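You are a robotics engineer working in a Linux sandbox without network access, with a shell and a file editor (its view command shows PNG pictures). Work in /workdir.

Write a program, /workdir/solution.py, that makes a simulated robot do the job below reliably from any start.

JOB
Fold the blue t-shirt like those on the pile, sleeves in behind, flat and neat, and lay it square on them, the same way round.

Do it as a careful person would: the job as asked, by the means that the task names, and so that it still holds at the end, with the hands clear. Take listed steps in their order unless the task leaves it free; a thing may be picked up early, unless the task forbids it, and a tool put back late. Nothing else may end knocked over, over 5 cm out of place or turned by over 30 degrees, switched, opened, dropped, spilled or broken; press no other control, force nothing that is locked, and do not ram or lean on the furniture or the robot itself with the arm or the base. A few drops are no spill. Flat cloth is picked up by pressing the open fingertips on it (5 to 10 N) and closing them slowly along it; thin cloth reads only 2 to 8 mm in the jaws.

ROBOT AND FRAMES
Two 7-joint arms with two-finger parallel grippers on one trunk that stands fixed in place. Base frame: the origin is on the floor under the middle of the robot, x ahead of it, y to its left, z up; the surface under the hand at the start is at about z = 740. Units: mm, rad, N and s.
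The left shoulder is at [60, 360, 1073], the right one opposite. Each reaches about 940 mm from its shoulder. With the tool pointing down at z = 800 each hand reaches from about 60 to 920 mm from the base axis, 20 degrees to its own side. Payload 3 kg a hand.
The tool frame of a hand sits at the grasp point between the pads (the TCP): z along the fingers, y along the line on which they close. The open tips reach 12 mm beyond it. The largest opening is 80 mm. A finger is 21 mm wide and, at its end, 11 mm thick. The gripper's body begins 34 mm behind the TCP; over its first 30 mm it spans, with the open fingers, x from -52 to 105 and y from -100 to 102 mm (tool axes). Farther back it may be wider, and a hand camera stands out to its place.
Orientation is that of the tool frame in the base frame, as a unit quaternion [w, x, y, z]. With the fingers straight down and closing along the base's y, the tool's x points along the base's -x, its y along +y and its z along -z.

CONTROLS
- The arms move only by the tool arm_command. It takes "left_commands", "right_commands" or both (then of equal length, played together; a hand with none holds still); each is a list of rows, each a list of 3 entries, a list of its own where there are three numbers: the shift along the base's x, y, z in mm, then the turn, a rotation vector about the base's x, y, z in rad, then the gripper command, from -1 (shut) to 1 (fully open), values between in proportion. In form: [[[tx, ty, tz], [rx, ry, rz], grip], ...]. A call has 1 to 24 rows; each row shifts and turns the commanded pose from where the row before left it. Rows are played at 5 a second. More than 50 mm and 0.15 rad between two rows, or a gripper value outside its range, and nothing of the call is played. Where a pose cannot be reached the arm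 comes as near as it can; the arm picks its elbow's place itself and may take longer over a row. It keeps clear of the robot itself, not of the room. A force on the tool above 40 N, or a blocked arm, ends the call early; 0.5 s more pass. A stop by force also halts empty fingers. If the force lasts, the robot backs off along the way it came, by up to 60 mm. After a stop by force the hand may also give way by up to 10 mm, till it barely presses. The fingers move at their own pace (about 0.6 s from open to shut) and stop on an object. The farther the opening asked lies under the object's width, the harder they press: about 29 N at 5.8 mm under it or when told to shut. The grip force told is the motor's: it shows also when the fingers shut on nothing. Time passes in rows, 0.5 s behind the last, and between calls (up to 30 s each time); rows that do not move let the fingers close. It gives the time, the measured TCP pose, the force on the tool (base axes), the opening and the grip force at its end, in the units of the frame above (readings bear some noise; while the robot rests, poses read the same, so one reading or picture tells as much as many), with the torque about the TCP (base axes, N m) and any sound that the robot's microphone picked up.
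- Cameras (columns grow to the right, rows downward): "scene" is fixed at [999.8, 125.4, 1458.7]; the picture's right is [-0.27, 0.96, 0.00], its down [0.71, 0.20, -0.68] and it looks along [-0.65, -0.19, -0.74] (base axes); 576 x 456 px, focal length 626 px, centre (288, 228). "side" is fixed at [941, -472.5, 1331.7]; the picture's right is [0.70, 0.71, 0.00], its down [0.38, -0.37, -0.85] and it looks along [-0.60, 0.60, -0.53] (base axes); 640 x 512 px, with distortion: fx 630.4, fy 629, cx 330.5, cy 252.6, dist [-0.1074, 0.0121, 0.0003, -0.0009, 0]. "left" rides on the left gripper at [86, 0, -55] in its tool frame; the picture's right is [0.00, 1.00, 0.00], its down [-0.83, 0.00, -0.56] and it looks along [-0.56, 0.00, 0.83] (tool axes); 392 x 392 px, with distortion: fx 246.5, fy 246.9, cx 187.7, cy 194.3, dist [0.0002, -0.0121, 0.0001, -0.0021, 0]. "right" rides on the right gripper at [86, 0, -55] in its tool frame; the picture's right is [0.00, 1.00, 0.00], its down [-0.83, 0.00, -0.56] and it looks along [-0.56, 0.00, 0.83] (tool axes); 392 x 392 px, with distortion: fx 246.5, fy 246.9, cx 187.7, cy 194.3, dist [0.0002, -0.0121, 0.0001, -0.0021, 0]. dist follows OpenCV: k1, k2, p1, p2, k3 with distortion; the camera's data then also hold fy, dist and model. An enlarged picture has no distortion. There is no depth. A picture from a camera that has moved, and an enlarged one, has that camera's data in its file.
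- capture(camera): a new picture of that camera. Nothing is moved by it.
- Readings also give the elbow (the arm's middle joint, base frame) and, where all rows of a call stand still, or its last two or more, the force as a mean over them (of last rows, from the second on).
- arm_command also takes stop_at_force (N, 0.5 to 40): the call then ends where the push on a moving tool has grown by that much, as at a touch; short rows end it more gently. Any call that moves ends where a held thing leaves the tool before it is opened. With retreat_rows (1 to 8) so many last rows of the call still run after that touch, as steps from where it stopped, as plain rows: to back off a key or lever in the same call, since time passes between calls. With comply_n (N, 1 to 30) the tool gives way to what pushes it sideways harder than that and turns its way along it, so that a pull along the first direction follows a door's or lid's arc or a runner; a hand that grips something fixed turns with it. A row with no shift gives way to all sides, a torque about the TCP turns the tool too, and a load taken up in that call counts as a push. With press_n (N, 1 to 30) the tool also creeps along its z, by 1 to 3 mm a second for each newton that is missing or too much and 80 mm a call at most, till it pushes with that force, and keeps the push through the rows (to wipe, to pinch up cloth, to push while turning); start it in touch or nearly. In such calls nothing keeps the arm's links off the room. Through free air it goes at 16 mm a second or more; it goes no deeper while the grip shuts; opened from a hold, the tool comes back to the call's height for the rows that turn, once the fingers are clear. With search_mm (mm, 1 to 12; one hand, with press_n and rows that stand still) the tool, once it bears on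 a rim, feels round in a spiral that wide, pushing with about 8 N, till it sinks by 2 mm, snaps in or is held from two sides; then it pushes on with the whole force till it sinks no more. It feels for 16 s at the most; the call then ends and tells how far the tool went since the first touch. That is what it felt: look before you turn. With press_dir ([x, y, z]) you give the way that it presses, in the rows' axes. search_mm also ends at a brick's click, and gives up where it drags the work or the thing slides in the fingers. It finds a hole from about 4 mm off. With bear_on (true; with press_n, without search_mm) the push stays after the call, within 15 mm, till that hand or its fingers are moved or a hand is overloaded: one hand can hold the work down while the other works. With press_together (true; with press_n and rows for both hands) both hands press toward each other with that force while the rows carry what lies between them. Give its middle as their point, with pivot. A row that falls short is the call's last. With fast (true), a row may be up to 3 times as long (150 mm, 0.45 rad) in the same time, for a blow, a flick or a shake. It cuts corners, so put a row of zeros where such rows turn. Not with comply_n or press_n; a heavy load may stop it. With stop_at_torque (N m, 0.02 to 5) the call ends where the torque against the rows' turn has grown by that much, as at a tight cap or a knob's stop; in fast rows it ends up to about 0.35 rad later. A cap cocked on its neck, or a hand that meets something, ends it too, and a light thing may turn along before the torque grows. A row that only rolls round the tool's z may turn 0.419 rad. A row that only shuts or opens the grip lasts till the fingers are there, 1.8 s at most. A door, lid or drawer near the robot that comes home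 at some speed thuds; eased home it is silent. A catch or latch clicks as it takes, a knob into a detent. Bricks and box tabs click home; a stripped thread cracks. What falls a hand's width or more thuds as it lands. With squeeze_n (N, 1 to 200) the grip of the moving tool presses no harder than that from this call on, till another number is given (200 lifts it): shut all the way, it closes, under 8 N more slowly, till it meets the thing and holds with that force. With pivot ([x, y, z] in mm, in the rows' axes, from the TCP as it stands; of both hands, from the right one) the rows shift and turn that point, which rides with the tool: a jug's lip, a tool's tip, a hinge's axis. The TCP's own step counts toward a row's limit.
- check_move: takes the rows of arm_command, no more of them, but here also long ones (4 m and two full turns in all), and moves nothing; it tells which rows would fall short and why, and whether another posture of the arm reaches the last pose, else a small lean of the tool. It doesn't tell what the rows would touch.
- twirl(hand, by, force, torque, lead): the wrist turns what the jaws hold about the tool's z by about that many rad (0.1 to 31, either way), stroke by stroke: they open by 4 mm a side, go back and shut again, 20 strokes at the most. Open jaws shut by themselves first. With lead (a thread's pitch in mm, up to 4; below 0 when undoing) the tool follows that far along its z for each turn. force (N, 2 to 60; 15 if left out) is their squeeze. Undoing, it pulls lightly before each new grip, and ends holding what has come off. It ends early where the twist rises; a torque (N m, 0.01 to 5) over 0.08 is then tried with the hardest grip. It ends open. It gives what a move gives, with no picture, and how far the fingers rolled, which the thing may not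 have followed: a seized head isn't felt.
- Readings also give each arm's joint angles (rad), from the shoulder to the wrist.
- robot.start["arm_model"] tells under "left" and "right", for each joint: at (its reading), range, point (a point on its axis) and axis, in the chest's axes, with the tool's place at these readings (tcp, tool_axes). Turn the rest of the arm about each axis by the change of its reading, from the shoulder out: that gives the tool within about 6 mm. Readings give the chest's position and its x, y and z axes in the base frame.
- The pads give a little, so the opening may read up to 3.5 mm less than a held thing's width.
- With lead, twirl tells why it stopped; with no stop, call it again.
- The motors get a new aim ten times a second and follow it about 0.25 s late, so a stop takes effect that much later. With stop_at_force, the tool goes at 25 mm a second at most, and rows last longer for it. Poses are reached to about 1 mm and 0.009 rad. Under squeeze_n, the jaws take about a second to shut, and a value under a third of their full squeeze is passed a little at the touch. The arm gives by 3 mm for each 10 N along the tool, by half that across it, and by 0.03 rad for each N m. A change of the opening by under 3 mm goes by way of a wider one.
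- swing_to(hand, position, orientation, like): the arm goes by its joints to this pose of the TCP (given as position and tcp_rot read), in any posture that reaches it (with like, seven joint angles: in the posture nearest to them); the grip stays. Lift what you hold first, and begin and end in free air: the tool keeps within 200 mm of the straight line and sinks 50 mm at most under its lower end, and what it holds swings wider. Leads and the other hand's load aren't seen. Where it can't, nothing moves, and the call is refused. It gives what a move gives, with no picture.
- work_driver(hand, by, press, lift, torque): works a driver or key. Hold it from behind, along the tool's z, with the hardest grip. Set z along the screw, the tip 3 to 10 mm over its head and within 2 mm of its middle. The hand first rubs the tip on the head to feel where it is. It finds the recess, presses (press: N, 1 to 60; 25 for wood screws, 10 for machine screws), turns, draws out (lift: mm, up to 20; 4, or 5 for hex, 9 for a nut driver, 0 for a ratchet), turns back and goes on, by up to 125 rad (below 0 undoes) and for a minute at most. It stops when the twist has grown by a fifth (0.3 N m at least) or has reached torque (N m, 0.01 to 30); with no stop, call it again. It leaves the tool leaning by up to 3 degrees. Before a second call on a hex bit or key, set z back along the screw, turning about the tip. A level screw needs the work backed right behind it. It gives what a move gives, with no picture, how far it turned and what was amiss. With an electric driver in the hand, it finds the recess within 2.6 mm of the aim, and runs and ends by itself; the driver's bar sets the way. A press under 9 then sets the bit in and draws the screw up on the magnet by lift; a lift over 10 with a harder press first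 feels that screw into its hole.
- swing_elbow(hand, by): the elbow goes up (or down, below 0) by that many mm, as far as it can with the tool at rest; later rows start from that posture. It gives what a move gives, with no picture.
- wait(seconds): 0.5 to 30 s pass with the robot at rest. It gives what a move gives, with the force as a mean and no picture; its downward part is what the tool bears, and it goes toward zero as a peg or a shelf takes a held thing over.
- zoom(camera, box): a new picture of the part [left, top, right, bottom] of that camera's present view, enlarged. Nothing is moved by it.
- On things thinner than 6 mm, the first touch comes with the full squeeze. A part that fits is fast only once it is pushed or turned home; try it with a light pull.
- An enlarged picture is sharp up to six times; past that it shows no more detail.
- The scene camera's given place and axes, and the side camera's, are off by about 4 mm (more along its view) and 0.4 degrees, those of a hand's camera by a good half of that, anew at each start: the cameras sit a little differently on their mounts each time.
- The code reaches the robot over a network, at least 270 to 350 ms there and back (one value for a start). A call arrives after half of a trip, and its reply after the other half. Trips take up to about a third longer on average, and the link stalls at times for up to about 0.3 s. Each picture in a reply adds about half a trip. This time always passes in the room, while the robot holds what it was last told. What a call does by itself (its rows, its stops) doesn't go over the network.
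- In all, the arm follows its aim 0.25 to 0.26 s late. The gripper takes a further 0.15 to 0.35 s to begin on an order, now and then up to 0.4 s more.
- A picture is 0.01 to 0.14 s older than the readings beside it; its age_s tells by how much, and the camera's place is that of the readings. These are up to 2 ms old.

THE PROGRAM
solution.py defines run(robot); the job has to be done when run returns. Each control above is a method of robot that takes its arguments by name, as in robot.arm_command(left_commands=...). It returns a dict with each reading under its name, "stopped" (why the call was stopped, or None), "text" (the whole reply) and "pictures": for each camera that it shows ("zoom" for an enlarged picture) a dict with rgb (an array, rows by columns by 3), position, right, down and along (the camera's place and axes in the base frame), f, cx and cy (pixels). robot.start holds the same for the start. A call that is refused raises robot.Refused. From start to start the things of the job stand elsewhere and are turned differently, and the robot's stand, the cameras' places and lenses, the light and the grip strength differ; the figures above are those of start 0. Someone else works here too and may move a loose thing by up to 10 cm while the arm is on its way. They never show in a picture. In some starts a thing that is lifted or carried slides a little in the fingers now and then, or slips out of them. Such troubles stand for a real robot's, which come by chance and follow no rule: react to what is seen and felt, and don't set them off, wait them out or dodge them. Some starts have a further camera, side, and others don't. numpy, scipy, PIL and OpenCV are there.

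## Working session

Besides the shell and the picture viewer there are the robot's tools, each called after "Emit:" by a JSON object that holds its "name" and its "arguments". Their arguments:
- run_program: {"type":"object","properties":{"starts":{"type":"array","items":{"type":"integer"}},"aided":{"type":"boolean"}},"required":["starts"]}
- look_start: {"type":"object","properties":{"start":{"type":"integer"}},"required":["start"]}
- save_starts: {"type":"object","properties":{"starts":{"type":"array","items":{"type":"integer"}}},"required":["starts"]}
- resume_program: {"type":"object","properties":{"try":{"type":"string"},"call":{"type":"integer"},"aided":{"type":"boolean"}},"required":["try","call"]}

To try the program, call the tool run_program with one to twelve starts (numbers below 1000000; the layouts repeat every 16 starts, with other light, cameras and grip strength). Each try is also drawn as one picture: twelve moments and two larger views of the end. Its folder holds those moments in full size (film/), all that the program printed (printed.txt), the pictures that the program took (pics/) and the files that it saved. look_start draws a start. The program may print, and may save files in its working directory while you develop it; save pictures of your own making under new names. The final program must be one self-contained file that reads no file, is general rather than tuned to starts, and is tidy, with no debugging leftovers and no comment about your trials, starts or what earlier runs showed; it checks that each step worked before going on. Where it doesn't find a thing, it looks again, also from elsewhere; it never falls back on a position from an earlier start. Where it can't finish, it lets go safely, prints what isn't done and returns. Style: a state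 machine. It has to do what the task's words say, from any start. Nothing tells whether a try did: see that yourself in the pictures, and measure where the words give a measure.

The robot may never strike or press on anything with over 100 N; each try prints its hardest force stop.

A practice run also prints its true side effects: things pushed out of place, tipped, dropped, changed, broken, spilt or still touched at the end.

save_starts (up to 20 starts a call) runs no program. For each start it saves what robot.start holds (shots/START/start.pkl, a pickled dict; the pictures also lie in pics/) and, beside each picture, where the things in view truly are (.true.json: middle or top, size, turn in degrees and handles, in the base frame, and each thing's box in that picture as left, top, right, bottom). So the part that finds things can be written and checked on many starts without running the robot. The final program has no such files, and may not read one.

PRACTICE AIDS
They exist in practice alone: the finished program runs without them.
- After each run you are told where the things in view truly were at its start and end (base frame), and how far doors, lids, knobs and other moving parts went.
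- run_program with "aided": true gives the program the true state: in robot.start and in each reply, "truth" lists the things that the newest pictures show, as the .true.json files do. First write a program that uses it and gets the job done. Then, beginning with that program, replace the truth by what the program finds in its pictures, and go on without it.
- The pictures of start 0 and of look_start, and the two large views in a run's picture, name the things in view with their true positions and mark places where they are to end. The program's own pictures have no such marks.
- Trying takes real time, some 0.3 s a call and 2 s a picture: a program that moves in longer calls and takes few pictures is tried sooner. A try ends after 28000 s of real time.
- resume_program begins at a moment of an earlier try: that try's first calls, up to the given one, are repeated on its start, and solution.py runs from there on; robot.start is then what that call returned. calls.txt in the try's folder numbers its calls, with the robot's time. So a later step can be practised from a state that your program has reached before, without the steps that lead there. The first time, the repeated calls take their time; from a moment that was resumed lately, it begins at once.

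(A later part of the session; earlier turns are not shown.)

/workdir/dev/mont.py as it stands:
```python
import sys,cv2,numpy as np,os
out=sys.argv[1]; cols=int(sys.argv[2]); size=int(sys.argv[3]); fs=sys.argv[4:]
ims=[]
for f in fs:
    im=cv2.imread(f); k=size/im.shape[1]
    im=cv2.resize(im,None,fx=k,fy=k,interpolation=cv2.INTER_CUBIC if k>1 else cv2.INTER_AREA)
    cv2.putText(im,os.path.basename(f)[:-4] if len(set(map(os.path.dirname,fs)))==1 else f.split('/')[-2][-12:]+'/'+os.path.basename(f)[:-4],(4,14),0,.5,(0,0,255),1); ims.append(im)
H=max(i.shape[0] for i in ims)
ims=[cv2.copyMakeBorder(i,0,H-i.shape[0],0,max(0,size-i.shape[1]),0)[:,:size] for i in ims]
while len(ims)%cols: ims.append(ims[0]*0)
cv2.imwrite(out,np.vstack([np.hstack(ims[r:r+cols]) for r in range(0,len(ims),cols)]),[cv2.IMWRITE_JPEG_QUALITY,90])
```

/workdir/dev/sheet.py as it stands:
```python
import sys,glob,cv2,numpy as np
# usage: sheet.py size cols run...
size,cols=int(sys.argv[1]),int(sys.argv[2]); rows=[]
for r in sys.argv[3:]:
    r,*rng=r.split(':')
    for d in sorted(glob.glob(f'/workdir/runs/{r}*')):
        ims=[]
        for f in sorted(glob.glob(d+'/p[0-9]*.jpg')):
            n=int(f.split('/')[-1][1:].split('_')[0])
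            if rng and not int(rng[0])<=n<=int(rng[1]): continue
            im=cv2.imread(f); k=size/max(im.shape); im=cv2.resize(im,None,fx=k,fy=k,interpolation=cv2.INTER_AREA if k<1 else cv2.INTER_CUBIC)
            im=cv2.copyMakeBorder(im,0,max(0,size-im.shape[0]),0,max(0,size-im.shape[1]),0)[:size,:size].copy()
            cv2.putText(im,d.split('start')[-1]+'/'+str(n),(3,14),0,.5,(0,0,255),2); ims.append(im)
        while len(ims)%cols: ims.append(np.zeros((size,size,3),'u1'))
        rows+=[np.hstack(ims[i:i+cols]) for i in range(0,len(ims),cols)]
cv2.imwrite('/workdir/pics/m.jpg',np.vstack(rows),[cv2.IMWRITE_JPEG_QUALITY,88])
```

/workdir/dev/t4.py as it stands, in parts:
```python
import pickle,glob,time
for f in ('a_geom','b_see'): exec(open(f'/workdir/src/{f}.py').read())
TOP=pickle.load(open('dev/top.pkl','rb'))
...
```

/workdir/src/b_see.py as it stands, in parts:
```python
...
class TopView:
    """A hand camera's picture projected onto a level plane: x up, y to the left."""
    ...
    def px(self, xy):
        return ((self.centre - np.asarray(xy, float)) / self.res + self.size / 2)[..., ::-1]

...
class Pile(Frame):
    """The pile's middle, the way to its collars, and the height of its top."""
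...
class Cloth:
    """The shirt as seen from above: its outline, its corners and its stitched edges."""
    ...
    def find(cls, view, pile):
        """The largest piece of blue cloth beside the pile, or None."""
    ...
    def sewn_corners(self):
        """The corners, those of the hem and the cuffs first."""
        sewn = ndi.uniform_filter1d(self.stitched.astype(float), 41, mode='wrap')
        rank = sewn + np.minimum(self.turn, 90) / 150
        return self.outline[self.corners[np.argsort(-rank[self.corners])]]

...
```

```bash
cd /workdir; for d in runs/014*; do echo == $d; grep -v '^   \[' $d/log.txt | grep -v 'INSPECT\|CHOOSE t=[0-9]*$' | cut -c1-260; done; python3 dev/sheet.py 280 7 014
```

```text
== runs/014_start0
SURVEY t=0
   p01_look area 30418.0 print 0.0 mid [632.7  -1. ] ext None
layout 0 {'under': True, 'single': False, 'across': 0, 'inset': 8}
CHOOSE t=10 417.0082325391488 445.0082325391488 1010.0082325391488 20.888208605254135 [ 623.  -419.1] -8.563465286682558
HANG t=10
   p02_look area 42013.0 print 0.0 mid [630.  167.7] ext None
HANG t=32
   p03_look area 52631.0 print 0.0 mid [596.2  94.1] ext None
SPREAD t=58
   p04_look area 87573.0 print 0.0 mid [552.3  21.6] ext None
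SPREAD t=82
   p05_look area 100975.0 print 116.0 mid [575.   33.3] ext None
LAY_BY_HEM t=106
   p07_look area 133820.0 print 0.0 mid [629.3  27.7] ext None
LAY_BY_HEM t=128
   p09_look area 128917.0 print 0.0 mid [633.3  18.9] ext None
LAY_BY_HEM t=152
   p11_look area 129826.0 print 0.0 mid [636.3  27.2] ext None
FOLD_SIDE t=174
   cannot {'left': [[682.0, 222.0, 950.0], [682.0, 222.0, 800.0], [682.0, 222.0, 753.0], [682.0, 208.0, 799.0], [682.0, 169.0, 824.0], [682.0, 116.0, 833.0], [683.0, 63.0, 824.0], [683.0, 24.0, 799.0], [683.0, 12.0, 778.0], [683.0, 10.0, 764.0]], 'right': [[46
right hand would fall short: row 1, 2 (row 1: the arm would meet the other arm; short by 18.0 mm and 0.052 rad; another posture of the arm reac
CHECK_SIDE t=194
   p12_look area 90834.0 print 0.0 mid [631.5 -12.4] ext [-189.9   90.2   -9.7  381.8]
FOLD_SIDE t=197
   cannot {'right': [[738.0, -148.0, 950.0], [738.0, -148.0, 800.0], [738.0, -148.0, 753.0], [738.0, -136.0, 796.0], [738.0, -104.0, 817.0], [737.0, -59.0, 825.0], [737.0, -15.0, 817.0], [737.0, 17.0, 796.0], [737.0, 27.0, 779.0], [737.0, 29.0, 767.0]], 'left'
right hand would fall short: row 2, 3, 7, 8, 9, 10 (row 2: the arm would meet the other arm; short by 73.0 mm and 0.0 rad; anoth
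   cannot {'right': [[738.0, -148.0, 950.0], [738.0, -148.0, 800.0], [738.0, -148.0, 753.0], [738.0, -136.0, 796.0], [738.0, -104.0, 817.0], [737.0, -59.0, 825.0], [737.0, -15.0, 817.0], [737.0, 17.0, 796.0], [737.0, 27.0, 779.0], [737.0, 29.0, 767.0]], 'left'
   cannot {'right': [[738.0, -148.0, 950.0], [738.0, -148.0, 800.0], [738.0, -148.0, 753.0], [738.0, -136.0, 796.0], [738.0, -104.0, 817.0], [737.0, -59.0, 825.0], [737.0, -15.0, 817.0], [737.0, 17.0, 796.0], [737.0, 27.0, 779.0], [737.0, 29.0, 767.0]], 'left'
TROUBLE a pose was out of reach
   p13_look area 91548.0 print 0.0 mid [631.7 -12.2] ext [-190.1   90.6   -9.9  382.8]
HANG t=208
TROUBLE a pose was out of reach
   p14_look area 46198.0 print 722.0 mid [604.   34.6] ext [-192.4  222.9   65.4  240. ]
HANG t=228
TROUBLE a pose was out of reach
   p15_look area 46437.0 print 955.0 mid [601.4  32.3] ext [-197.   222.1   59.4  235.5]
HANG t=247
TROUBLE a pose was out of reach
   p16_look area 46438.0 print 953.0 mid [601.7  32.6] ext [-197.   222.2   59.6  235.6]
HANG t=254
TROUBLE a pose was out of reach
   p17_look area 46465.0 print 960.0 mid [601.6  32.4] ext [-197.   222.1   59.5  236.2]
HANG t=262
TROUBLE a pose was out of reach
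   p18_look area 46401.0 print 957.0 mid [601.7  32.6] ext [-196.3  222.    60.1  236. ]
HANG t=270
TROUBLE a pose was out of reach
   p19_look area 46458.0 print 955.0 mid [601.4  32.6] ext [-197.   222.2   59.5  235.5]
HANG t=278
TROUBLE a pose was out of reach
   p20_look area 46440.0 print 963.0 mid [601.5  32.4] ext [-197.1  222.    59.5  235.5]
HANG t=286
TROUBLE a pose was out of reach
   p21_look area 46449.0 print 958.0 mid [601.7  32.4] ext [-197.   222.1   60.3  236.3]
HANG t=294
TROUBLE a pose was out of reach
   p22_look area 46497.0 print 958.0 mid [601.8  32.5] ext [-197.   222.2   59.5  236.3]
HANG t=301
TROUBLE a pose was out of reach
   p23_look area 46485.0 print 949.0 mid [601.4  32.3] ext [-197.2  222.    59.5  235.6]
HANG t=309
TROUBLE a pose was out of reach
   p24_look area 46474.0 print 971.0 mid [601.5  32.8] ext [-196.1  222.2   59.3  236. ]
== runs/014_start1
SURVEY t=0
   p01_look area 29537.0 print 0.0 mid [634.6 -52.6] ext None
layout 1 {'under': True, 'single': False, 'across': 1, 'inset': 8}
CHOOSE t=12 317.50145468021674 345.50145468021674 911.5014546802167 20.0 [ 517.5 -535.2] 9.21163494364188
HANG t=12
   p02_look area 37716.0 print 0.0 mid [511.8 164.4] ext None
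HANG t=38
   p03_look area 55244.0 print 4178.0 mid [497.2  59.2] ext None
SPREAD t=57
   p04_look area 122965.0 print 5215.0 mid [477.4   3.9] ext None
LAY_BY_HEM t=78
   p06_look area 130055.0 print 0.0 mid [525.   25.4] ext None
LAY_BY_HEM t=104
TROUBLE a pose was out of reach
   p08_look area 127715.0 print 0.0 mid [535.3  17.9] ext None
LAY_BY_HEM t=139
   p10_look area 126954.0 print 0.0 mid [540.7  20.4] ext None
FOLD_SIDE t=170
CHECK_SIDE t=185
   p11_look area 87718.0 print 0.0 mid [535.4 -19.4] ext [-185.    82.1   -1.7  391. ]
FOLD_SIDE t=189
CHECK_SIDE t=203
   p12_look area 54753.0 print 0.0 mid [533.5  12.2] ext [-86.4  70.2 -11.1 390.6]
FOLD_HALF t=206
TROUBLE no cloth in the fingers
   p13_look area 56428.0 print 0.0 mid [527.8  12.4] ext [-74.   74.7 -18.1 389.6]
HANG t=222
   p14_look area 62087.0 print 0.0 mid [519.3  86.6] ext [-122.5  322.3   84.7  289.1]
SPREAD t=244
   p15_look area 94735.0 print 0.0 mid [468.2  43.3] ext [-215.4  248.5   -9.5  291.1]
SPREAD t=267
   p16_look area 99302.0 print 0.0 mid [480.3  23.5] ext [-229.1  224.4   -1.7  300.4]
LAY_BY_HEM t=289
   p18_look area 115191.0 print 0.0 mid [518.2  17.8] ext [-177.8  188.1  -20.   380.9]
FOLD_SIDE t=320
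LIMIT
== runs/014_start3
SURVEY t=0
   p01_look area 29490.0 print 0.0 mid [468.1 -71.8] ext None
layout 3 {'under': True, 'single': True, 'across': 0, 'inset': 8}
CHOOSE t=11 214.38846202733373 325 808.3884620273337 35.547152269522144 [ 430.4 -404.5] -4.492462377955648
HANG t=11
   p02_look area 42290.0 print 0.0 mid [481.5 180. ] ext None
HANG t=40
   p03_look area 61264.0 print 0.0 mid [435.4 118.2] ext None
SPREAD t=62
   p04_look area 98136.0 print 0.0 mid [447.4  38.6] ext None
SPREAD t=90
   p05_look area 104215.0 print 293.0 mid [460.4   9.5] ext None
LAY_BY_HEM t=117
   p07_look area 130138.0 print 0.0 mid [504.2  36.1] ext None
LAY_BY_HEM t=144
   cannot {'left': [[314.0, 167.0, 950.0], [314.0, 167.0, 800.0], [314.0, 167.0, 753.0], [311.0, 169.0, 992.0], [808.0, 169.0, 1210.0]], 'right': [[308.0, -100.0, 950.0], [308.0, -100.0, 800.0], [308.0, -100.0, 753.0], [311.0, -98.0, 992.0], [808.0, -98.0, 121
HANG t=144
TROUBLE stopped in row 11 (right hand): the arm was blocked; the commanded pose is now the measured one
   p08_look area 130051.0 print 0.0 mid [504.4  35.8] ext None
LAY_BY_HEM t=160
   cannot {'left': [[313.0, 166.0, 950.0], [313.0, 166.0, 800.0], [313.0, 166.0, 753.0], [311.0, 170.0, 992.0], [808.0, 170.0, 1210.0]], 'right': [[309.0, -102.0, 950.0], [309.0, -102.0, 800.0], [309.0, -102.0, 753.0], [311.0, -98.0, 992.0], [808.0, -98.0, 121
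HANG t=160
TROUBLE a pose was out of reach
   p09_look area 45034.0 print 0.0 mid [426.4  75. ] ext None
HANG t=186
   p10_look area 51688.0 print 0.0 mid [448.8  96.1] ext None
SPREAD t=214
   p11_look area 75617.0 print 0.0 mid [408.   60.8] ext None
SPREAD t=239
   p12_look area 115864.0 print 5386.0 mid [474.   24.8] ext None
SPREAD t=267
   p13_look area 95960.0 print 0.0 mid [437.6  29.5] ext None
SPREAD t=293
   p14_look area 103374.0 print 602.0 mid [457.8  42.1] ext None
LAY_BY_HEM t=319
LIMIT
== runs/014_start7
SURVEY t=0
   p01_look area 30147.0 print 0.0 mid [509.9  41. ] ext None
layout 7 {'under': True, 'single': False, 'across': 1, 'inset': 5}
CHOOSE t=10 212.58443565963847 325 806.5844356596385 20.0 [ 412.6 -476.6] -8.138644822124125
HANG t=10
   p02_look area 41515.0 print 0.0 mid [467.6 143.1] ext None
HANG t=31
   p03_look area 49855.0 print 0.0 mid [450.8  98.9] ext None
SPREAD t=51
   p04_look area 125941.0 print 3414.0 mid [439.2   3. ] ext None
LAY_BY_HEM t=74
   p06_look area 124277.0 print 0.0 mid [498.2  22.3] ext None
LAY_BY_HEM t=108
TROUBLE a pose was out of reach
   p08_look area 125548.0 print 0.0 mid [514.1  24.1] ext None
LAY_BY_HEM t=141
   p10_look area 127694.0 print 0.0 mid [519.7  13.9] ext None
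FOLD_SIDE t=177
CHECK_SIDE t=196
   p11_look area 89578.0 print 0.0 mid [517.1 -28.7] ext [-185.9   75.7   -8.3  397.4]
FOLD_SIDE t=200
   cannot {'right': [[633.0, -153.0, 950.0], [633.0, -153.0, 800.0], [633.0, -153.0, 753.0], [633.0, -143.0, 791.0], [634.0, -115.0, 809.0], [634.0, -77.0, 816.0], [634.0, -40.0, 809.0], [635.0, -12.0, 791.0], [635.0, -4.0, 777.0], [635.0, -2.0, 767.0]], 'left
TROUBLE a pose was out of reach
   p12_look area 90294.0 print 0.0 mid [517.3 -28.9] ext [-186.7   76.    -8.8  398.3]
HANG t=210
   p13_look area 55580.0 print 0.0 mid [461.4 130.4] ext [-95.9 319.2  34.4 220.3]
SPREAD t=230
   p14_look area 99374.0 print 0.0 mid [440.6  26.4] ext [-190.4  242.5  -28.4  307.9]
SPREAD t=252
   cannot {'left': [[620.0, 120.0, 950.0], [620.0, 120.0, 800.0], [620.0, 120.0, 753.0], [594.0, 232.0, 953.0], [728.0, 232.0, 1135.0]], 'right': [[300.0, -160.0, 950.0], [300.0, -160.0, 800.0], [300.0, -160.0, 753.0], [594.0, -192.0, 953.0], [728.0, -192.0, 1
   p15_look area 100891.0 print 0.0 mid [470.2  24. ] ext [-230.   238.1   11.7  313.7]
LAY_BY_HEM t=277
   p17_look area 134310.0 print 0.0 mid [453.5  65.2] ext [-180.3  276.7  -66.8  331.8]
LAY_BY_HEM t=328
   cannot {'left': [[269.0, 220.0, 950.0], [269.0, 220.0, 800.0], [269.0, 220.0, 753.0], [265.0, 165.0, 992.0], [807.0, 165.0, 1210.0]], 'right': [[261.0, -69.0, 950.0], [261.0, -69.0, 800.0], [261.0, -69.0, 753.0], [265.0, -125.0, 992.0], [807.0, -125.0, 1210
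HANG t=328
LIMIT
```

View /workdir/pics/m.jpg

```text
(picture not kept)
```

```bash
cd /workdir; python3 dev/mont.py pics/m.jpg 3 600 runs/014_start0/p07_look.jpg runs/014_start3/p07_look.jpg runs/014_start7/p17_look.jpg runs/014_start1/p10_look.jpg runs/014_start1/p11_look.jpg runs/014_start1/p12_look.jpg; grep -n "out of reach\|blocked\|force on the tool [^c]\|stopped in" runs/014_start*/log.txt | grep -v "TROUBLE\|changed by" | cut -c1-420 | awk 'NR<=9 || NR>15'; sed -n '/LAY_BY_HEM t=78/,/CHECK_SIDE t=203/p' runs/014_start1/log.txt | cut -c1-210 | head -30
```

```text
runs/014_start0/log.txt:109:   [202.9 r2] n=8  l:[ 468 -103  980] e=[0. 0. 0.] w=39.5 F=[0.7, 0.1, 0.7] left hand out of reach, approached as far as the arm can:row 6 (row 6: joint 1 at its end (1 is at the shoulder); short by 36.0 mm and 0.157 rad)
runs/014_start0/log.txt:121:   [219.5 r27] n=7  l:[ 543 -105 1160] e=[0. 0. 0.] w=7.7 F=[0.3, 0.1, -0.2] left hand out of reach, approached as far as the arm can:row 6 (row 6: joint 1 at its end (1 is at the shoulder); short by 65.0 mm and 0.105 rad)
runs/014_start0/log.txt:134:   [242.4 r10] n=7  l:[519 -92 807] e=[0. 0. 0.] w=4.8 F=[0.0, 0.0, 0.1] left hand out of reach, approached as far as the arm can:row 1 (row 1: joint 1, 2 at its end (1 is at the shoulder); short by 35.0 mm and 0.0 rad)
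runs/014_start0/log.txt:143:   [250.9 r2] n=9  l:[ 575   21 1232] e=[0. 0. 0.] w=44.7 F=[-0.7, -0.4, 0.2] left hand out of reach, approached as far as the arm can:row 1 (row 1: joint 1 at its end (1 is at the shoulder); short by 49.0 mm and 0.279 rad)
runs/014_start0/log.txt:145:   [252.5 r2] n=3  l:[ 576   23 1235] e=[0. 0. 0.] w=35.4 F=[-0.2, 1.2, -0.7] r:[ 380 -462 1064] e=[0. 0. 0.] w=36.1 F=[-0.2, 0.2, 0.7] left hand out of reach, approached as far as the arm can:row 2 (row 2: joint 1 at its end (1 is at the shoulder); short by 11.0 mm and 0.0 rad)
runs/014_start0/log.txt:152:   [258.3 r1] n=9  l:[ 574   10 1213] e=[0. 0. 0.] w=44.6 F=[0.1, -0.4, -0.1] left hand out of reach, approached as far as the arm can:row 1 (row 1: joint 1 at its end (1 is at the shoulder); short by 28.0 mm and 0.157 rad)
runs/014_start0/log.txt:154:   [260.3 r2] n=3  l:[ 575   11 1216] e=[0. 0. 0.] w=35.8 F=[0.4, 0.0, -0.4] r:[ 379 -459 1065] e=[0. 0. 0.] w=36.4 F=[0.9, 0.3, -0.6] left hand out of reach, approached as far as the arm can:row 2 (row 2: joint 1 at its end (1 is at the shoulder); short by 12.0 mm and 0.0 rad)
runs/014_start0/log.txt:161:   [266.4 r2] n=9  l:[ 575    8 1210] e=[0. 0. 0.] w=44.9 F=[-0.3, -0.3, 0.1] left hand out of reach, approached as far as the arm can:row 1 (row 1: joint 1 at its end (1 is at the shoulder); short by 22.0 mm and 0.14 rad)
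runs/014_start0/log.txt:163:   [268.0 r1] n=3  l:[ 576    9 1213] e=[0. 0. 0.] w=35.7 F=[-0.2, -0.6, 0.1] r:[ 381 -461 1064] e=[0. 0. 0.] w=36.2 F=[-0.4, -0.1, -0.1] left hand out of reach, approached as far as the arm can:row 2 (row 2: joint 1 at its end (1 is at the shoulder); short by 12.0 mm and 0.0 rad)
runs/014_start0/log.txt:197:   [297.6 r1] n=9  l:[ 576    5 1202] e=[0. 0. 0.] w=45.2 F=[0.1, 0.9, -0.5] left hand out of reach, approached as far as the arm can:row 1 (row 1: joint 1 at its end (1 is at the shoulder); short by 14.0 mm and 0.087 rad)
runs/014_start0/log.txt:199:   [299.4 r1] n=3  l:[ 576    6 1209] e=[0. 0. 0.] w=36.1 F=[0.3, -0.3, -0.1] r:[ 380 -461 1065] e=[0. 0. 0.] w=36.1 F=[0.6, 0.3, -0.4] left hand out of reach, approached as far as the arm can:row 2 (row 2: joint 1 at its end (1 is at the shoulder); short by 8.0 mm and 0.0 rad)
runs/014_start0/log.txt:206:   [305.4 r1] n=9  l:[ 575   10 1211] e=[0. 0. 0.] w=45.1 F=[0.7, 0.3, -0.4] left hand out of reach, approached as far as the arm can:row 1 (row 1: joint 1 at its end (1 is at the shoulder); short by 25.0 mm and 0.14 rad)
runs/014_start0/log.txt:208:   [307.2 r2] n=3  l:[ 576   10 1213] e=[0. 0. 0.] w=36.0 F=[0.0, 0.0, 0.5] r:[ 380 -460 1065] e=[0. 0. 0.] w=35.5 F=[0.2, -0.7, -0.3] left hand out of reach, approached as far as the arm can:row 2 (row 2: joint 1 at its end (1 is at the shoulder); short by 14.0 mm and 0.0 rad)
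runs/014_start0/log.txt:215:   [313.0 r1] n=9  l:[ 575    9 1211] e=[0. 0. 0.] w=45.0 F=[0.4, -0.4, -0.2] left hand out of reach, approached as far as the arm can:row 1 (row 1: joint 1 at its end (1 is at the shoulder); short by 27.0 mm and 0.157 rad)
runs/014_start0/log.txt:217:   [314.6 r2] n=3  l:[ 575   10 1214] e=[0. 0. 0.] w=36.0 F=[0.0, 0.2, -0.2] r:[ 381 -460 1064] e=[0. 0. 0.] w=36.0 F=[-0.5, -0.1, 0.6] left hand out of reach, approached as far as the arm can:row 2 (row 2: joint 1 at its end (1 is at the shoulder); short by 12.0 mm and 0.0 rad)
runs/014_start1/log.txt:63:   [125.1 r14] n=3  l:[345 160 788] e=[0. 0. 0.] w=36.3 F=[-0.1, -0.3, 0.3] r:[ 345 -121  809] e=[0. 0. 0.] w=35.7 F=[0.2, 0.3, -0.1] left hand out of reach, approached as far as the arm can:row 3 (row 3: the arm would meet the robot's body; short by 20.0 mm and 0.0 rad)
runs/014_start1/log.txt:65:   [126.3 r2] n=3  l:[345 161 787] e=[0. 0. 0.] w=36.3 F=[-0.3, 0.0, 0.9] r:[ 345 -120  822] e=[0. 0. 0.] w=35.7 F=[1.2, 0.3, -0.5] left hand out of reach, approached as far as the arm can:row 2 (row 2: the arm would meet the robot's body; short by 15.0 mm and 0.0 rad)
runs/014_start1/log.txt:67:   [127.9 r2] n=6  l:[345 160 787] e=[0. 0. 0.] w=80.2 F=[0.3, 0.7, -0.4] r:[ 344 -123  861] e=[0. 0. 0.] w=79.7 F=[0.5, 0.7, 0.3] left hand out of reach, approached as far as the arm can:row 1 (row 1: the arm would meet the robot's body; short by 71.0 mm and 0.0 rad)
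runs/014_start1/log.txt:79:   [162.8 r7] n=6  l:[348 155 815] e=[0. 0. 0.] w=80.2 F=[0.5, 0.2, 0.2] r:[ 346 -113  862] e=[0. 0. 0.] w=80.0 F=[0.0, -0.8, -0.4] left hand out of reach, approached as far as the arm can:row 1 (row 1: the arm would meet the robot's body; short by 44.0 mm and 0.0 rad)
runs/014_start1/log.txt:155:   [311.5 r4] n=6  l:[346 163 858] e=[0. 0. 0.] w=79.3 F=[-0.3, 0.7, -0.7] r:[ 347 -122  845] e=[0. 0. 0.] w=80.2 F=[-0.1, -0.1, 0.6] right hand out of reach, approached as far as the arm can:row 1 (row 1: the arm would meet the robot's body; short by 15.0 mm and 0.0 rad)
runs/014_start3/log.txt:72:   [152.6 r2] n=11 stopped in row 11 (right hand): the arm was blocked; the commanded pose is now the measure r:[320 170 888] e=[0. 0. 0.] w=45.2 F=[0.1, 0.3, -0.4]
runs/014_start3/log.txt:86:   [177.8 r28] n=7  r:[ 396  205 1103] e=[0. 0. 0.] w=4.2 F=[-0.3, 0.5, 0.2] right hand out of reach, approached as far as the arm can:row 5 (row 5: the arm would meet the other arm; short by 44.0 mm and 0.052 rad)
runs/014_start7/log.txt:54:   [100.6 r9] n=6  l:[325 171 858] e=[0. 0. 0.] w=79.9 F=[0.8, -0.1, 0.1] r:[ 325 -131  811] e=[0. 0. 0.] w=79.4 F=[0.5, -0.2, 0.2] right hand out of reach, approached as far as the arm can:row 1 (row 1: the arm would meet the robot's body; short by 48.0 mm and 0.0 rad)
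runs/014_start7/log.txt:64:   [132.5 r21] n=3  l:[325 158 794] e=[0. 0. 0.] w=36.5 F=[0.4, -0.7, 0.8] r:[ 328 -115  806] e=[0. 0. 0.] w=35.9 F=[0.3, -0.2, 0.8] left hand out of reach, approached as far as the arm can:row 3 (row 3: the arm would meet the robot's body; short by 15.0 mm and 0.0 rad)
runs/014_start7/log.txt:66:   [133.7 r5] n=3  l:[325 158 794] e=[0. 0. 0.] w=36.5 F=[0.2, 0.8, 1.0] r:[ 328 -114  823] e=[0. 0. 0.] w=35.9 F=[0.6, 1.3, -0.6] left hand out of reach, approached as far as the arm can:row 2 (row 2: the arm would meet the robot's body; short by 14.0 mm and 0.0 rad)
runs/014_start7/log.txt:68:   [135.2 r2] n=6  l:[325 158 794] e=[0. 0. 0.] w=79.8 F=[0.4, -0.4, -0.4] r:[ 328 -114  829] e=[0. 0. 0.] w=79.8 F=[-0.9, 0.1, 1.0] left hand out of reach, approached as far as the arm can:row 1 (row 1: the arm would meet the robot's body; short by 67.0 mm and 0.0 rad) right hand out of reach, approached as far as the arm can:row 1 (row 1: the arm would meet the robot's body; short by 30.0
runs/014_start7/log.txt:80:   [167.4 r9] n=6  l:[327 158 858] e=[0. 0. 0.] w=79.6 F=[0.1, 0.7, -0.6] r:[ 330 -114  831] e=[0. 0. 0.] w=79.8 F=[-0.3, 0.8, 1.2] right hand out of reach, approached as far as the arm can:row 1 (row 1: the arm would meet the robot's body; short by 26.0 mm and 0.0 rad)
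runs/014_start7/log.txt:94:   [205.2 r3] n=8  r:[ 591 -201  966] e=[0. 0. 0.] w=39.8 F=[0.1, -0.1, 0.3] l:[ 393  -87 1034] e=[0. 0. 0.] w=39.9 F=[0.2, 0.5, -0.4] left hand out of reach, approached as far as the arm can:row 5 (row 5: the arm would meet the other arm; short by 49.0 mm and 0.227 rad)
runs/014_start7/log.txt:147:   [299.6 r4] n=6  l:[322 164 805] e=[0. 0. 0.] w=80.0 F=[0.6, 0.1, 0.1] r:[ 328 -120  822] e=[0. 0. 0.] w=79.8 F=[-0.2, -0.7, 0.0] left hand out of reach, approached as far as the arm can:row 1 (row 1: the arm would meet the robot's body; short by 52.0 mm and 0.0 rad) right hand out of reach, approached as far as the arm can:row 1 (row 1: the arm would meet the robot's body; short by 35.0
runs/014_start7/log.txt:148:   [307.9 r11] n=6  l:[298 229 770] e=[0. 0. 0.] w=79.9 F=[0.2, 0.1, 1.8] r:[ 380 -460 1050] e=[0. 0. 0.] w=79.8 F=[-0.6, -0.5, 0.0] left hand out of reach, approached as far as the arm can:row 1 (row 1: the arm would meet the robot's body; short by 85.0 mm and 0.0 rad)
runs/014_start7/log.txt:149:   [312.0 r14] n=6  l:[289 234 769] e=[0. 0. 0.] w=79.9 F=[0.0, 0.4, 4.5] r:[ 380 -460 1050] e=[0. 0. 0.] w=79.8 F=[0.2, 0.4, 0.4] left hand out of reach, approached as far as the arm can:row 1 (row 1: the arm would meet the robot's body; short by 93.0 mm and 0.0 rad)
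runs/014_start7/log.txt:150:   [316.0 r8] n=7  l:[281 239 769] e=[0. 0. 0.] w=79.9 F=[0.6, -0.8, 6.1] r:[ 380 -460 1050] e=[0. 0. 0.] w=79.8 F=[-0.2, -0.4, 0.5] left hand out of reach, approached as far as the arm can:row 1 (row 1: the arm would meet the robot's body; short by 87.0 mm and 0.0 rad)
LAY_BY_HEM t=78
   [82.0 r2] n=7  l:[652 140 802] e=[-0.9  0.5  2.2] w=39.9 F=[-0.2, 0.2, 2.0] r:[ 659 -137  801] e=[1.5 2.  1.1] w=40.0 F=[-1.1, 0.9, 2.4]
   [83.6 r8] n=4  l:[652 140 754] e=[-1.7  0.6  1.1] w=40.2 F=[0.3, -0.5, 3.5] r:[ 658 -139  754] e=[ 0.8 -0.3  1.2] w=39.7 F=[-1.5, -0.4, 4.8]
   [85.4 r22] n=3  l:[651 140 762] e=[-2.1  0.7  0.2] w=2.8 F=[-0.1, -2.1, 0.7] r:[ 658 -139  761] e=[ 1.1 -0.5 -0.2] w=2.3 F=[-0.8, 1.3, -0.5]
   [88.2 r29] n=8  l:[ 834  160 1212] e=[-1.5  1.   1.5] w=2.8 F=[1.1, -1.1, 0.4] r:[ 838 -122 1210] e=[ 2.6 -3.1 -0.3] w=2.3 F=[0.8, 0.3, -0.8]
   [89.9 r13] n=7 stopped in row 4 (right hand): the force on the tool changed by as much as was asked; the  l:[ 834  169 1210] e=[0. 0. 0.] w=2.8 F=[0.5, -3.4, -0.4] r:[ 836 -130 1209] e=[0. 0. 0.] w=2.3 F=[0.
   [95.4 r45] n=14  l:[345 167 764] e=[-0.9  0.7  2.3] w=2.8 F=[0.1, -2.9, 0.0] r:[ 345 -124  762] e=[-0.1  2.7  0.5] w=2.3 F=[0.8, 2.6, 0.4]
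   [97.4 r14] n=3  l:[345 168 808] e=[-0.9  1.3  1.2] w=35.7 F=[0.0, -0.6, 0.2] r:[ 345 -125  806] e=[-0.9  1.6 -1.4] w=36.8 F=[-0.7, 0.8, -0.2]
INSPECT t=97
   [103.6 r10] n=6  l:[ 554   21 1221] e=[0.5 1.2 0.3] w=79.5 F=[0.6, -0.6, 0.0] r:[ 383 -459 1050] e=[3.2 0.8 0.3] w=79.8 F=[-0.2, -0.4, -0.2]
   p06_look area 130055.0 print 0.0 mid [525.   25.4] ext None
CHOOSE t=104
LAY_BY_HEM t=104
   [109.8 r5] n=6  l:[339 159 797] e=[ 1.5 -0.  -3.5] w=40.4 F=[0.1, 0.2, 0.5] r:[ 341 -113  802] e=[3.4 1.9 1.8] w=40.2 F=[0.0, -0.2, -1.0]
   [111.4 r8] n=4  l:[338 159 756] e=[0.8 0.3 2.7] w=40.4 F=[0.9, -0.1, 9.9] r:[ 340 -115  756] e=[ 2.4 -0.   3. ] w=39.8 F=[-1.3, -0.5, 6.0]
   [113.4 r18] n=3  l:[337 160 760] e=[-0.6  0.8 -1.8] w=4.3 F=[-0.9, -2.2, -0.1] r:[ 339 -114  762] e=[1.2 1.  1. ] w=3.5 F=[1.2, 2.8, 0.1]
   [117.7 r52] n=12  l:[ 834  160 1206] e=[-1.5  3.4 -3.6] w=4.3 F=[0.1, -3.8, -1.2] r:[ 838 -118 1208] e=[ 2.4 -1.2 -1.6] w=3.5 F=[0.5, 2.9, -0.7]
   [119.2 r11] n=7 stopped in row 3 (left hand): the force on the tool changed by as much as was asked; the c l:[ 835  165 1207] e=[0. 0. 0.] w=4.3 F=[0.2, -6.0, -0.7] r:[ 837 -121 1209] e=[0. 0. 0.] w=3.5 F=[-
   [123.2 r36] n=14  l:[346 158 764] e=[ 0.9 -2.2  1.7] w=4.3 F=[-0.4, -3.7, 0.4] r:[ 344 -123  764] e=[-1.3 -2.7  2.4] w=3.5 F=[1.7, 3.3, 0.0]
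   [125.1 r14] n=3  l:[345 160 788] e=[0. 0. 0.] w=36.3 F=[-0.1, -0.3, 0.3] r:[ 345 -121  809] e=[0. 0. 0.] w=35.7 F=[0.2, 0.3, -0.1] left hand out of reach, approached as far as the arm can:row 3 (row 3: the a
TROUBLE a pose was out of reach
   [126.3 r2] n=3  l:[345 161 787] e=[0. 0. 0.] w=36.3 F=[-0.3, 0.0, 0.9] r:[ 345 -120  822] e=[0. 0. 0.] w=35.7 F=[1.2, 0.3, -0.5] left hand out of reach, approached as far as the arm can:row 2 (row 2: the arm
INSPECT t=126
   [127.9 r2] n=6  l:[345 160 787] e=[0. 0. 0.] w=80.2 F=[0.3, 0.7, -0.4] r:[ 344 -123  861] e=[0. 0. 0.] w=79.7 F=[0.5, 0.7, 0.3] left hand out of reach, approached as far as the arm can:row 1 (row 1: the arm 
   p08_look area 127715.0 print 0.0 mid [535.3  17.9] ext None
CHOOSE t=139
LAY_BY_HEM t=139
   [143.1 r2] n=6  l:[340 156 800] e=[-2.1 -1.1 -0.6] w=40.1 F=[0.3, -0.4, 0.4] r:[ 343 -113  801] e=[-1.2 -1.7  0.4] w=39.6 F=[0.5, -0.4, 0.7]
   [144.7 r7] n=4  l:[342 156 755] e=[-0.1 -1.   2.1] w=40.1 F=[0.1, -0.5, 4.6] r:[ 344 -112  756] e=[-0.1 -0.8  2.5] w=39.8 F=[-0.4, -0.9, 7.4]
   [146.5 r16] n=3  l:[342 156 762] e=[-0.1 -1.1  0.7] w=3.8 F=[-0.2, -3.1, 0.0] r:[ 344 -111  761] e=[-0.1  0.4 -0.6] w=4.8 F=[0.9, 2.5, 0.3]
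```

View /workdir/pics/m.jpg

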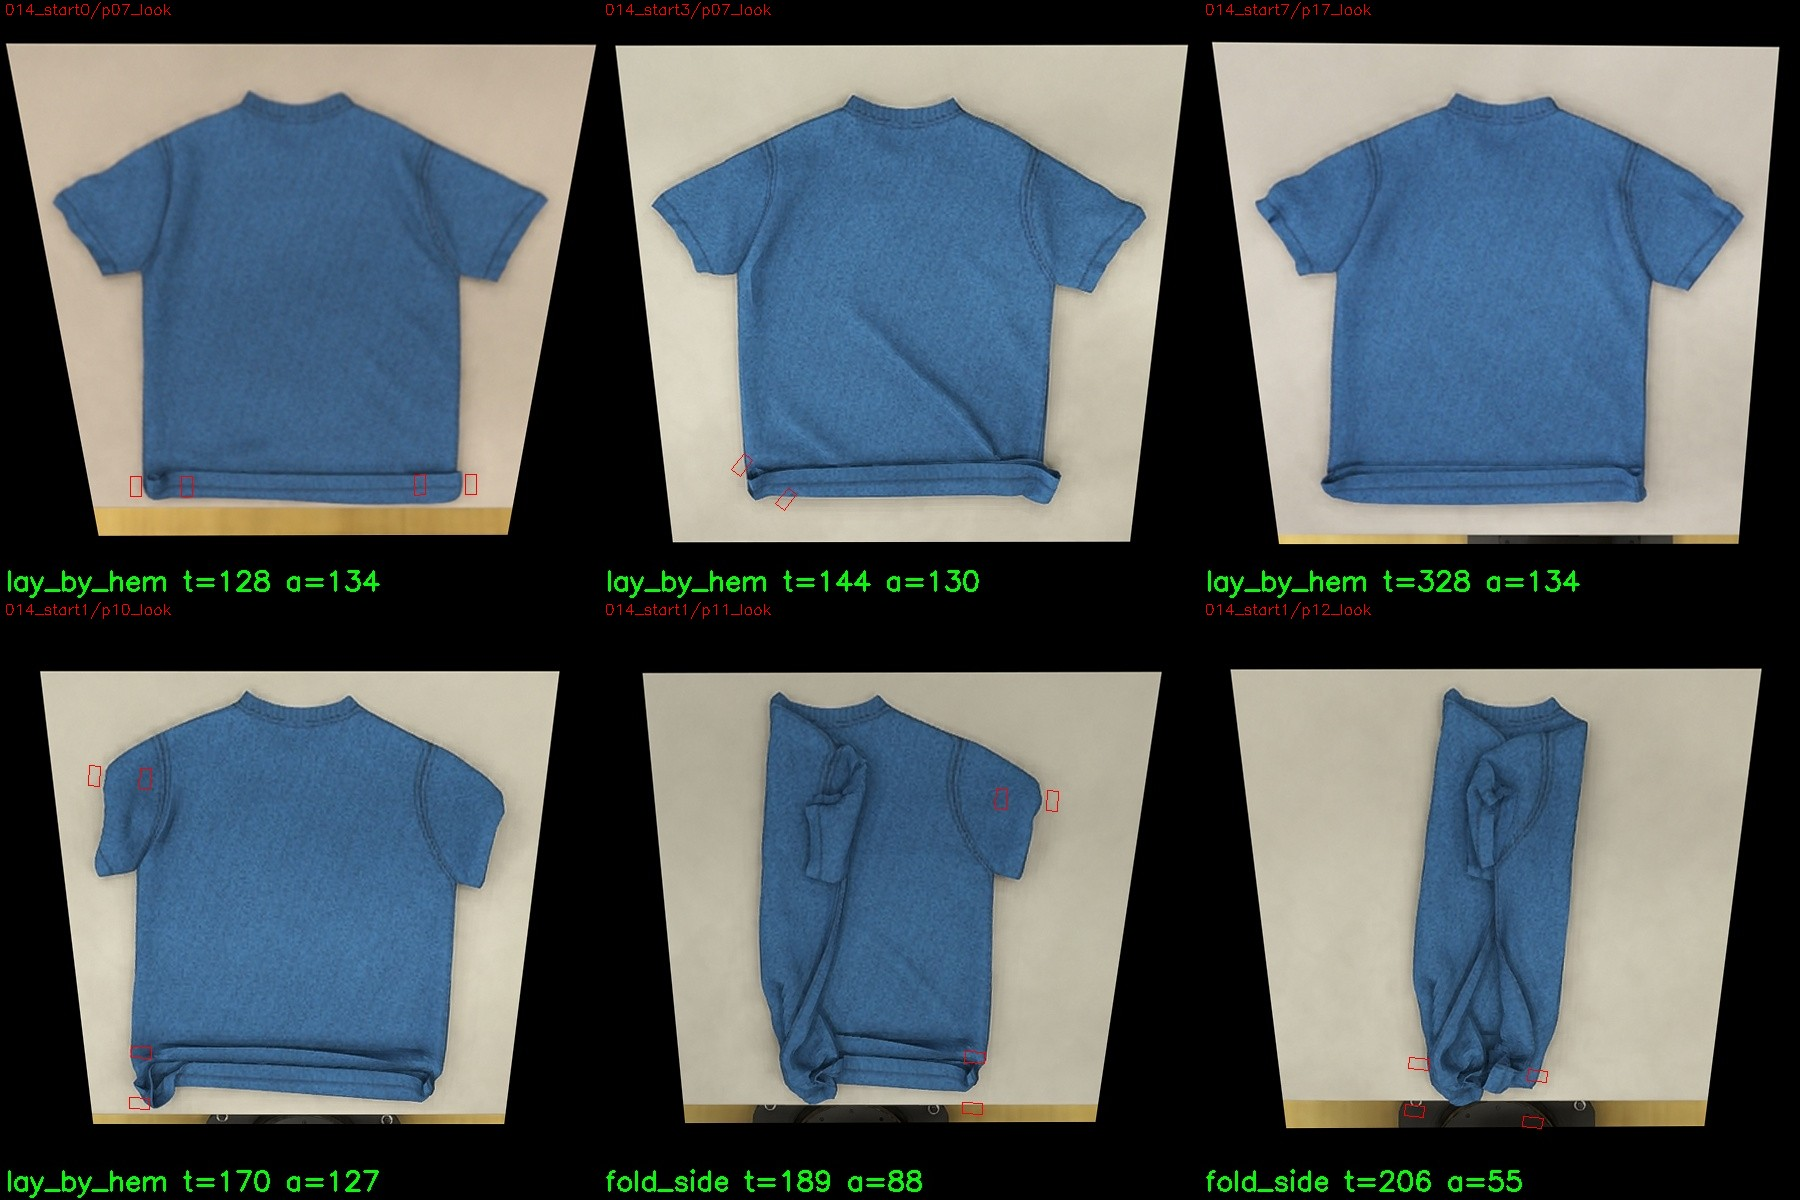

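```bash
cd /workdir; cat > dev/off.py <<'EOF'
import pickle,glob,time,sys,os
for f in ('a_geom','b_see'): exec(open(f'/workdir/src/{f}.py').read())
np.set_printoptions(precision=1,suppress=True,linewidth=200)
def load(f,half=None):
    pic,c,h,z,p=pickle.load(open(f,'rb')); V=TopView(pic,c,half or h,z); return Cloth.find(V,Pile(*p))
def sheet(ims,cols,out='/workdir/pics/m.jpg'):
    ims=list(ims)
    while len(ims)%cols: ims.append(ims[0]*0)
    cv2.imwrite(out,np.vstack([np.hstack(ims[r:r+cols]) for r in range(0,len(ims),cols)]),[cv2.IMWRITE_JPEG_QUALITY,90])
def ip(V,xy): return tuple(int(round(v)) for v in V.px(xy))
EOF
cat > dev/t5.py <<'EOF'
exec(open('/workdir/dev/off.py').read())
ims=[]
for f in sorted(glob.glob('runs/014*/p01_look.pkl')):
    C=load(f,150); V=C.view; im=V.rgb[:,:,::-1].copy()
    for p,s in zip(C.outline,C.stitched):
        if s: cv2.circle(im,ip(V,p),1,(0,0,255),-1)
    for i,p in enumerate(C.sewn_corners()): cv2.putText(im,str(i),ip(V,p),0,.45,(0,160,0),1)
    ims.append(cv2.resize(im,None,fx=1.6,fy=1.6,interpolation=cv2.INTER_CUBIC))
sheet(ims,4)
EOF
python3 dev/t5.py
```

```text
(no output)
```

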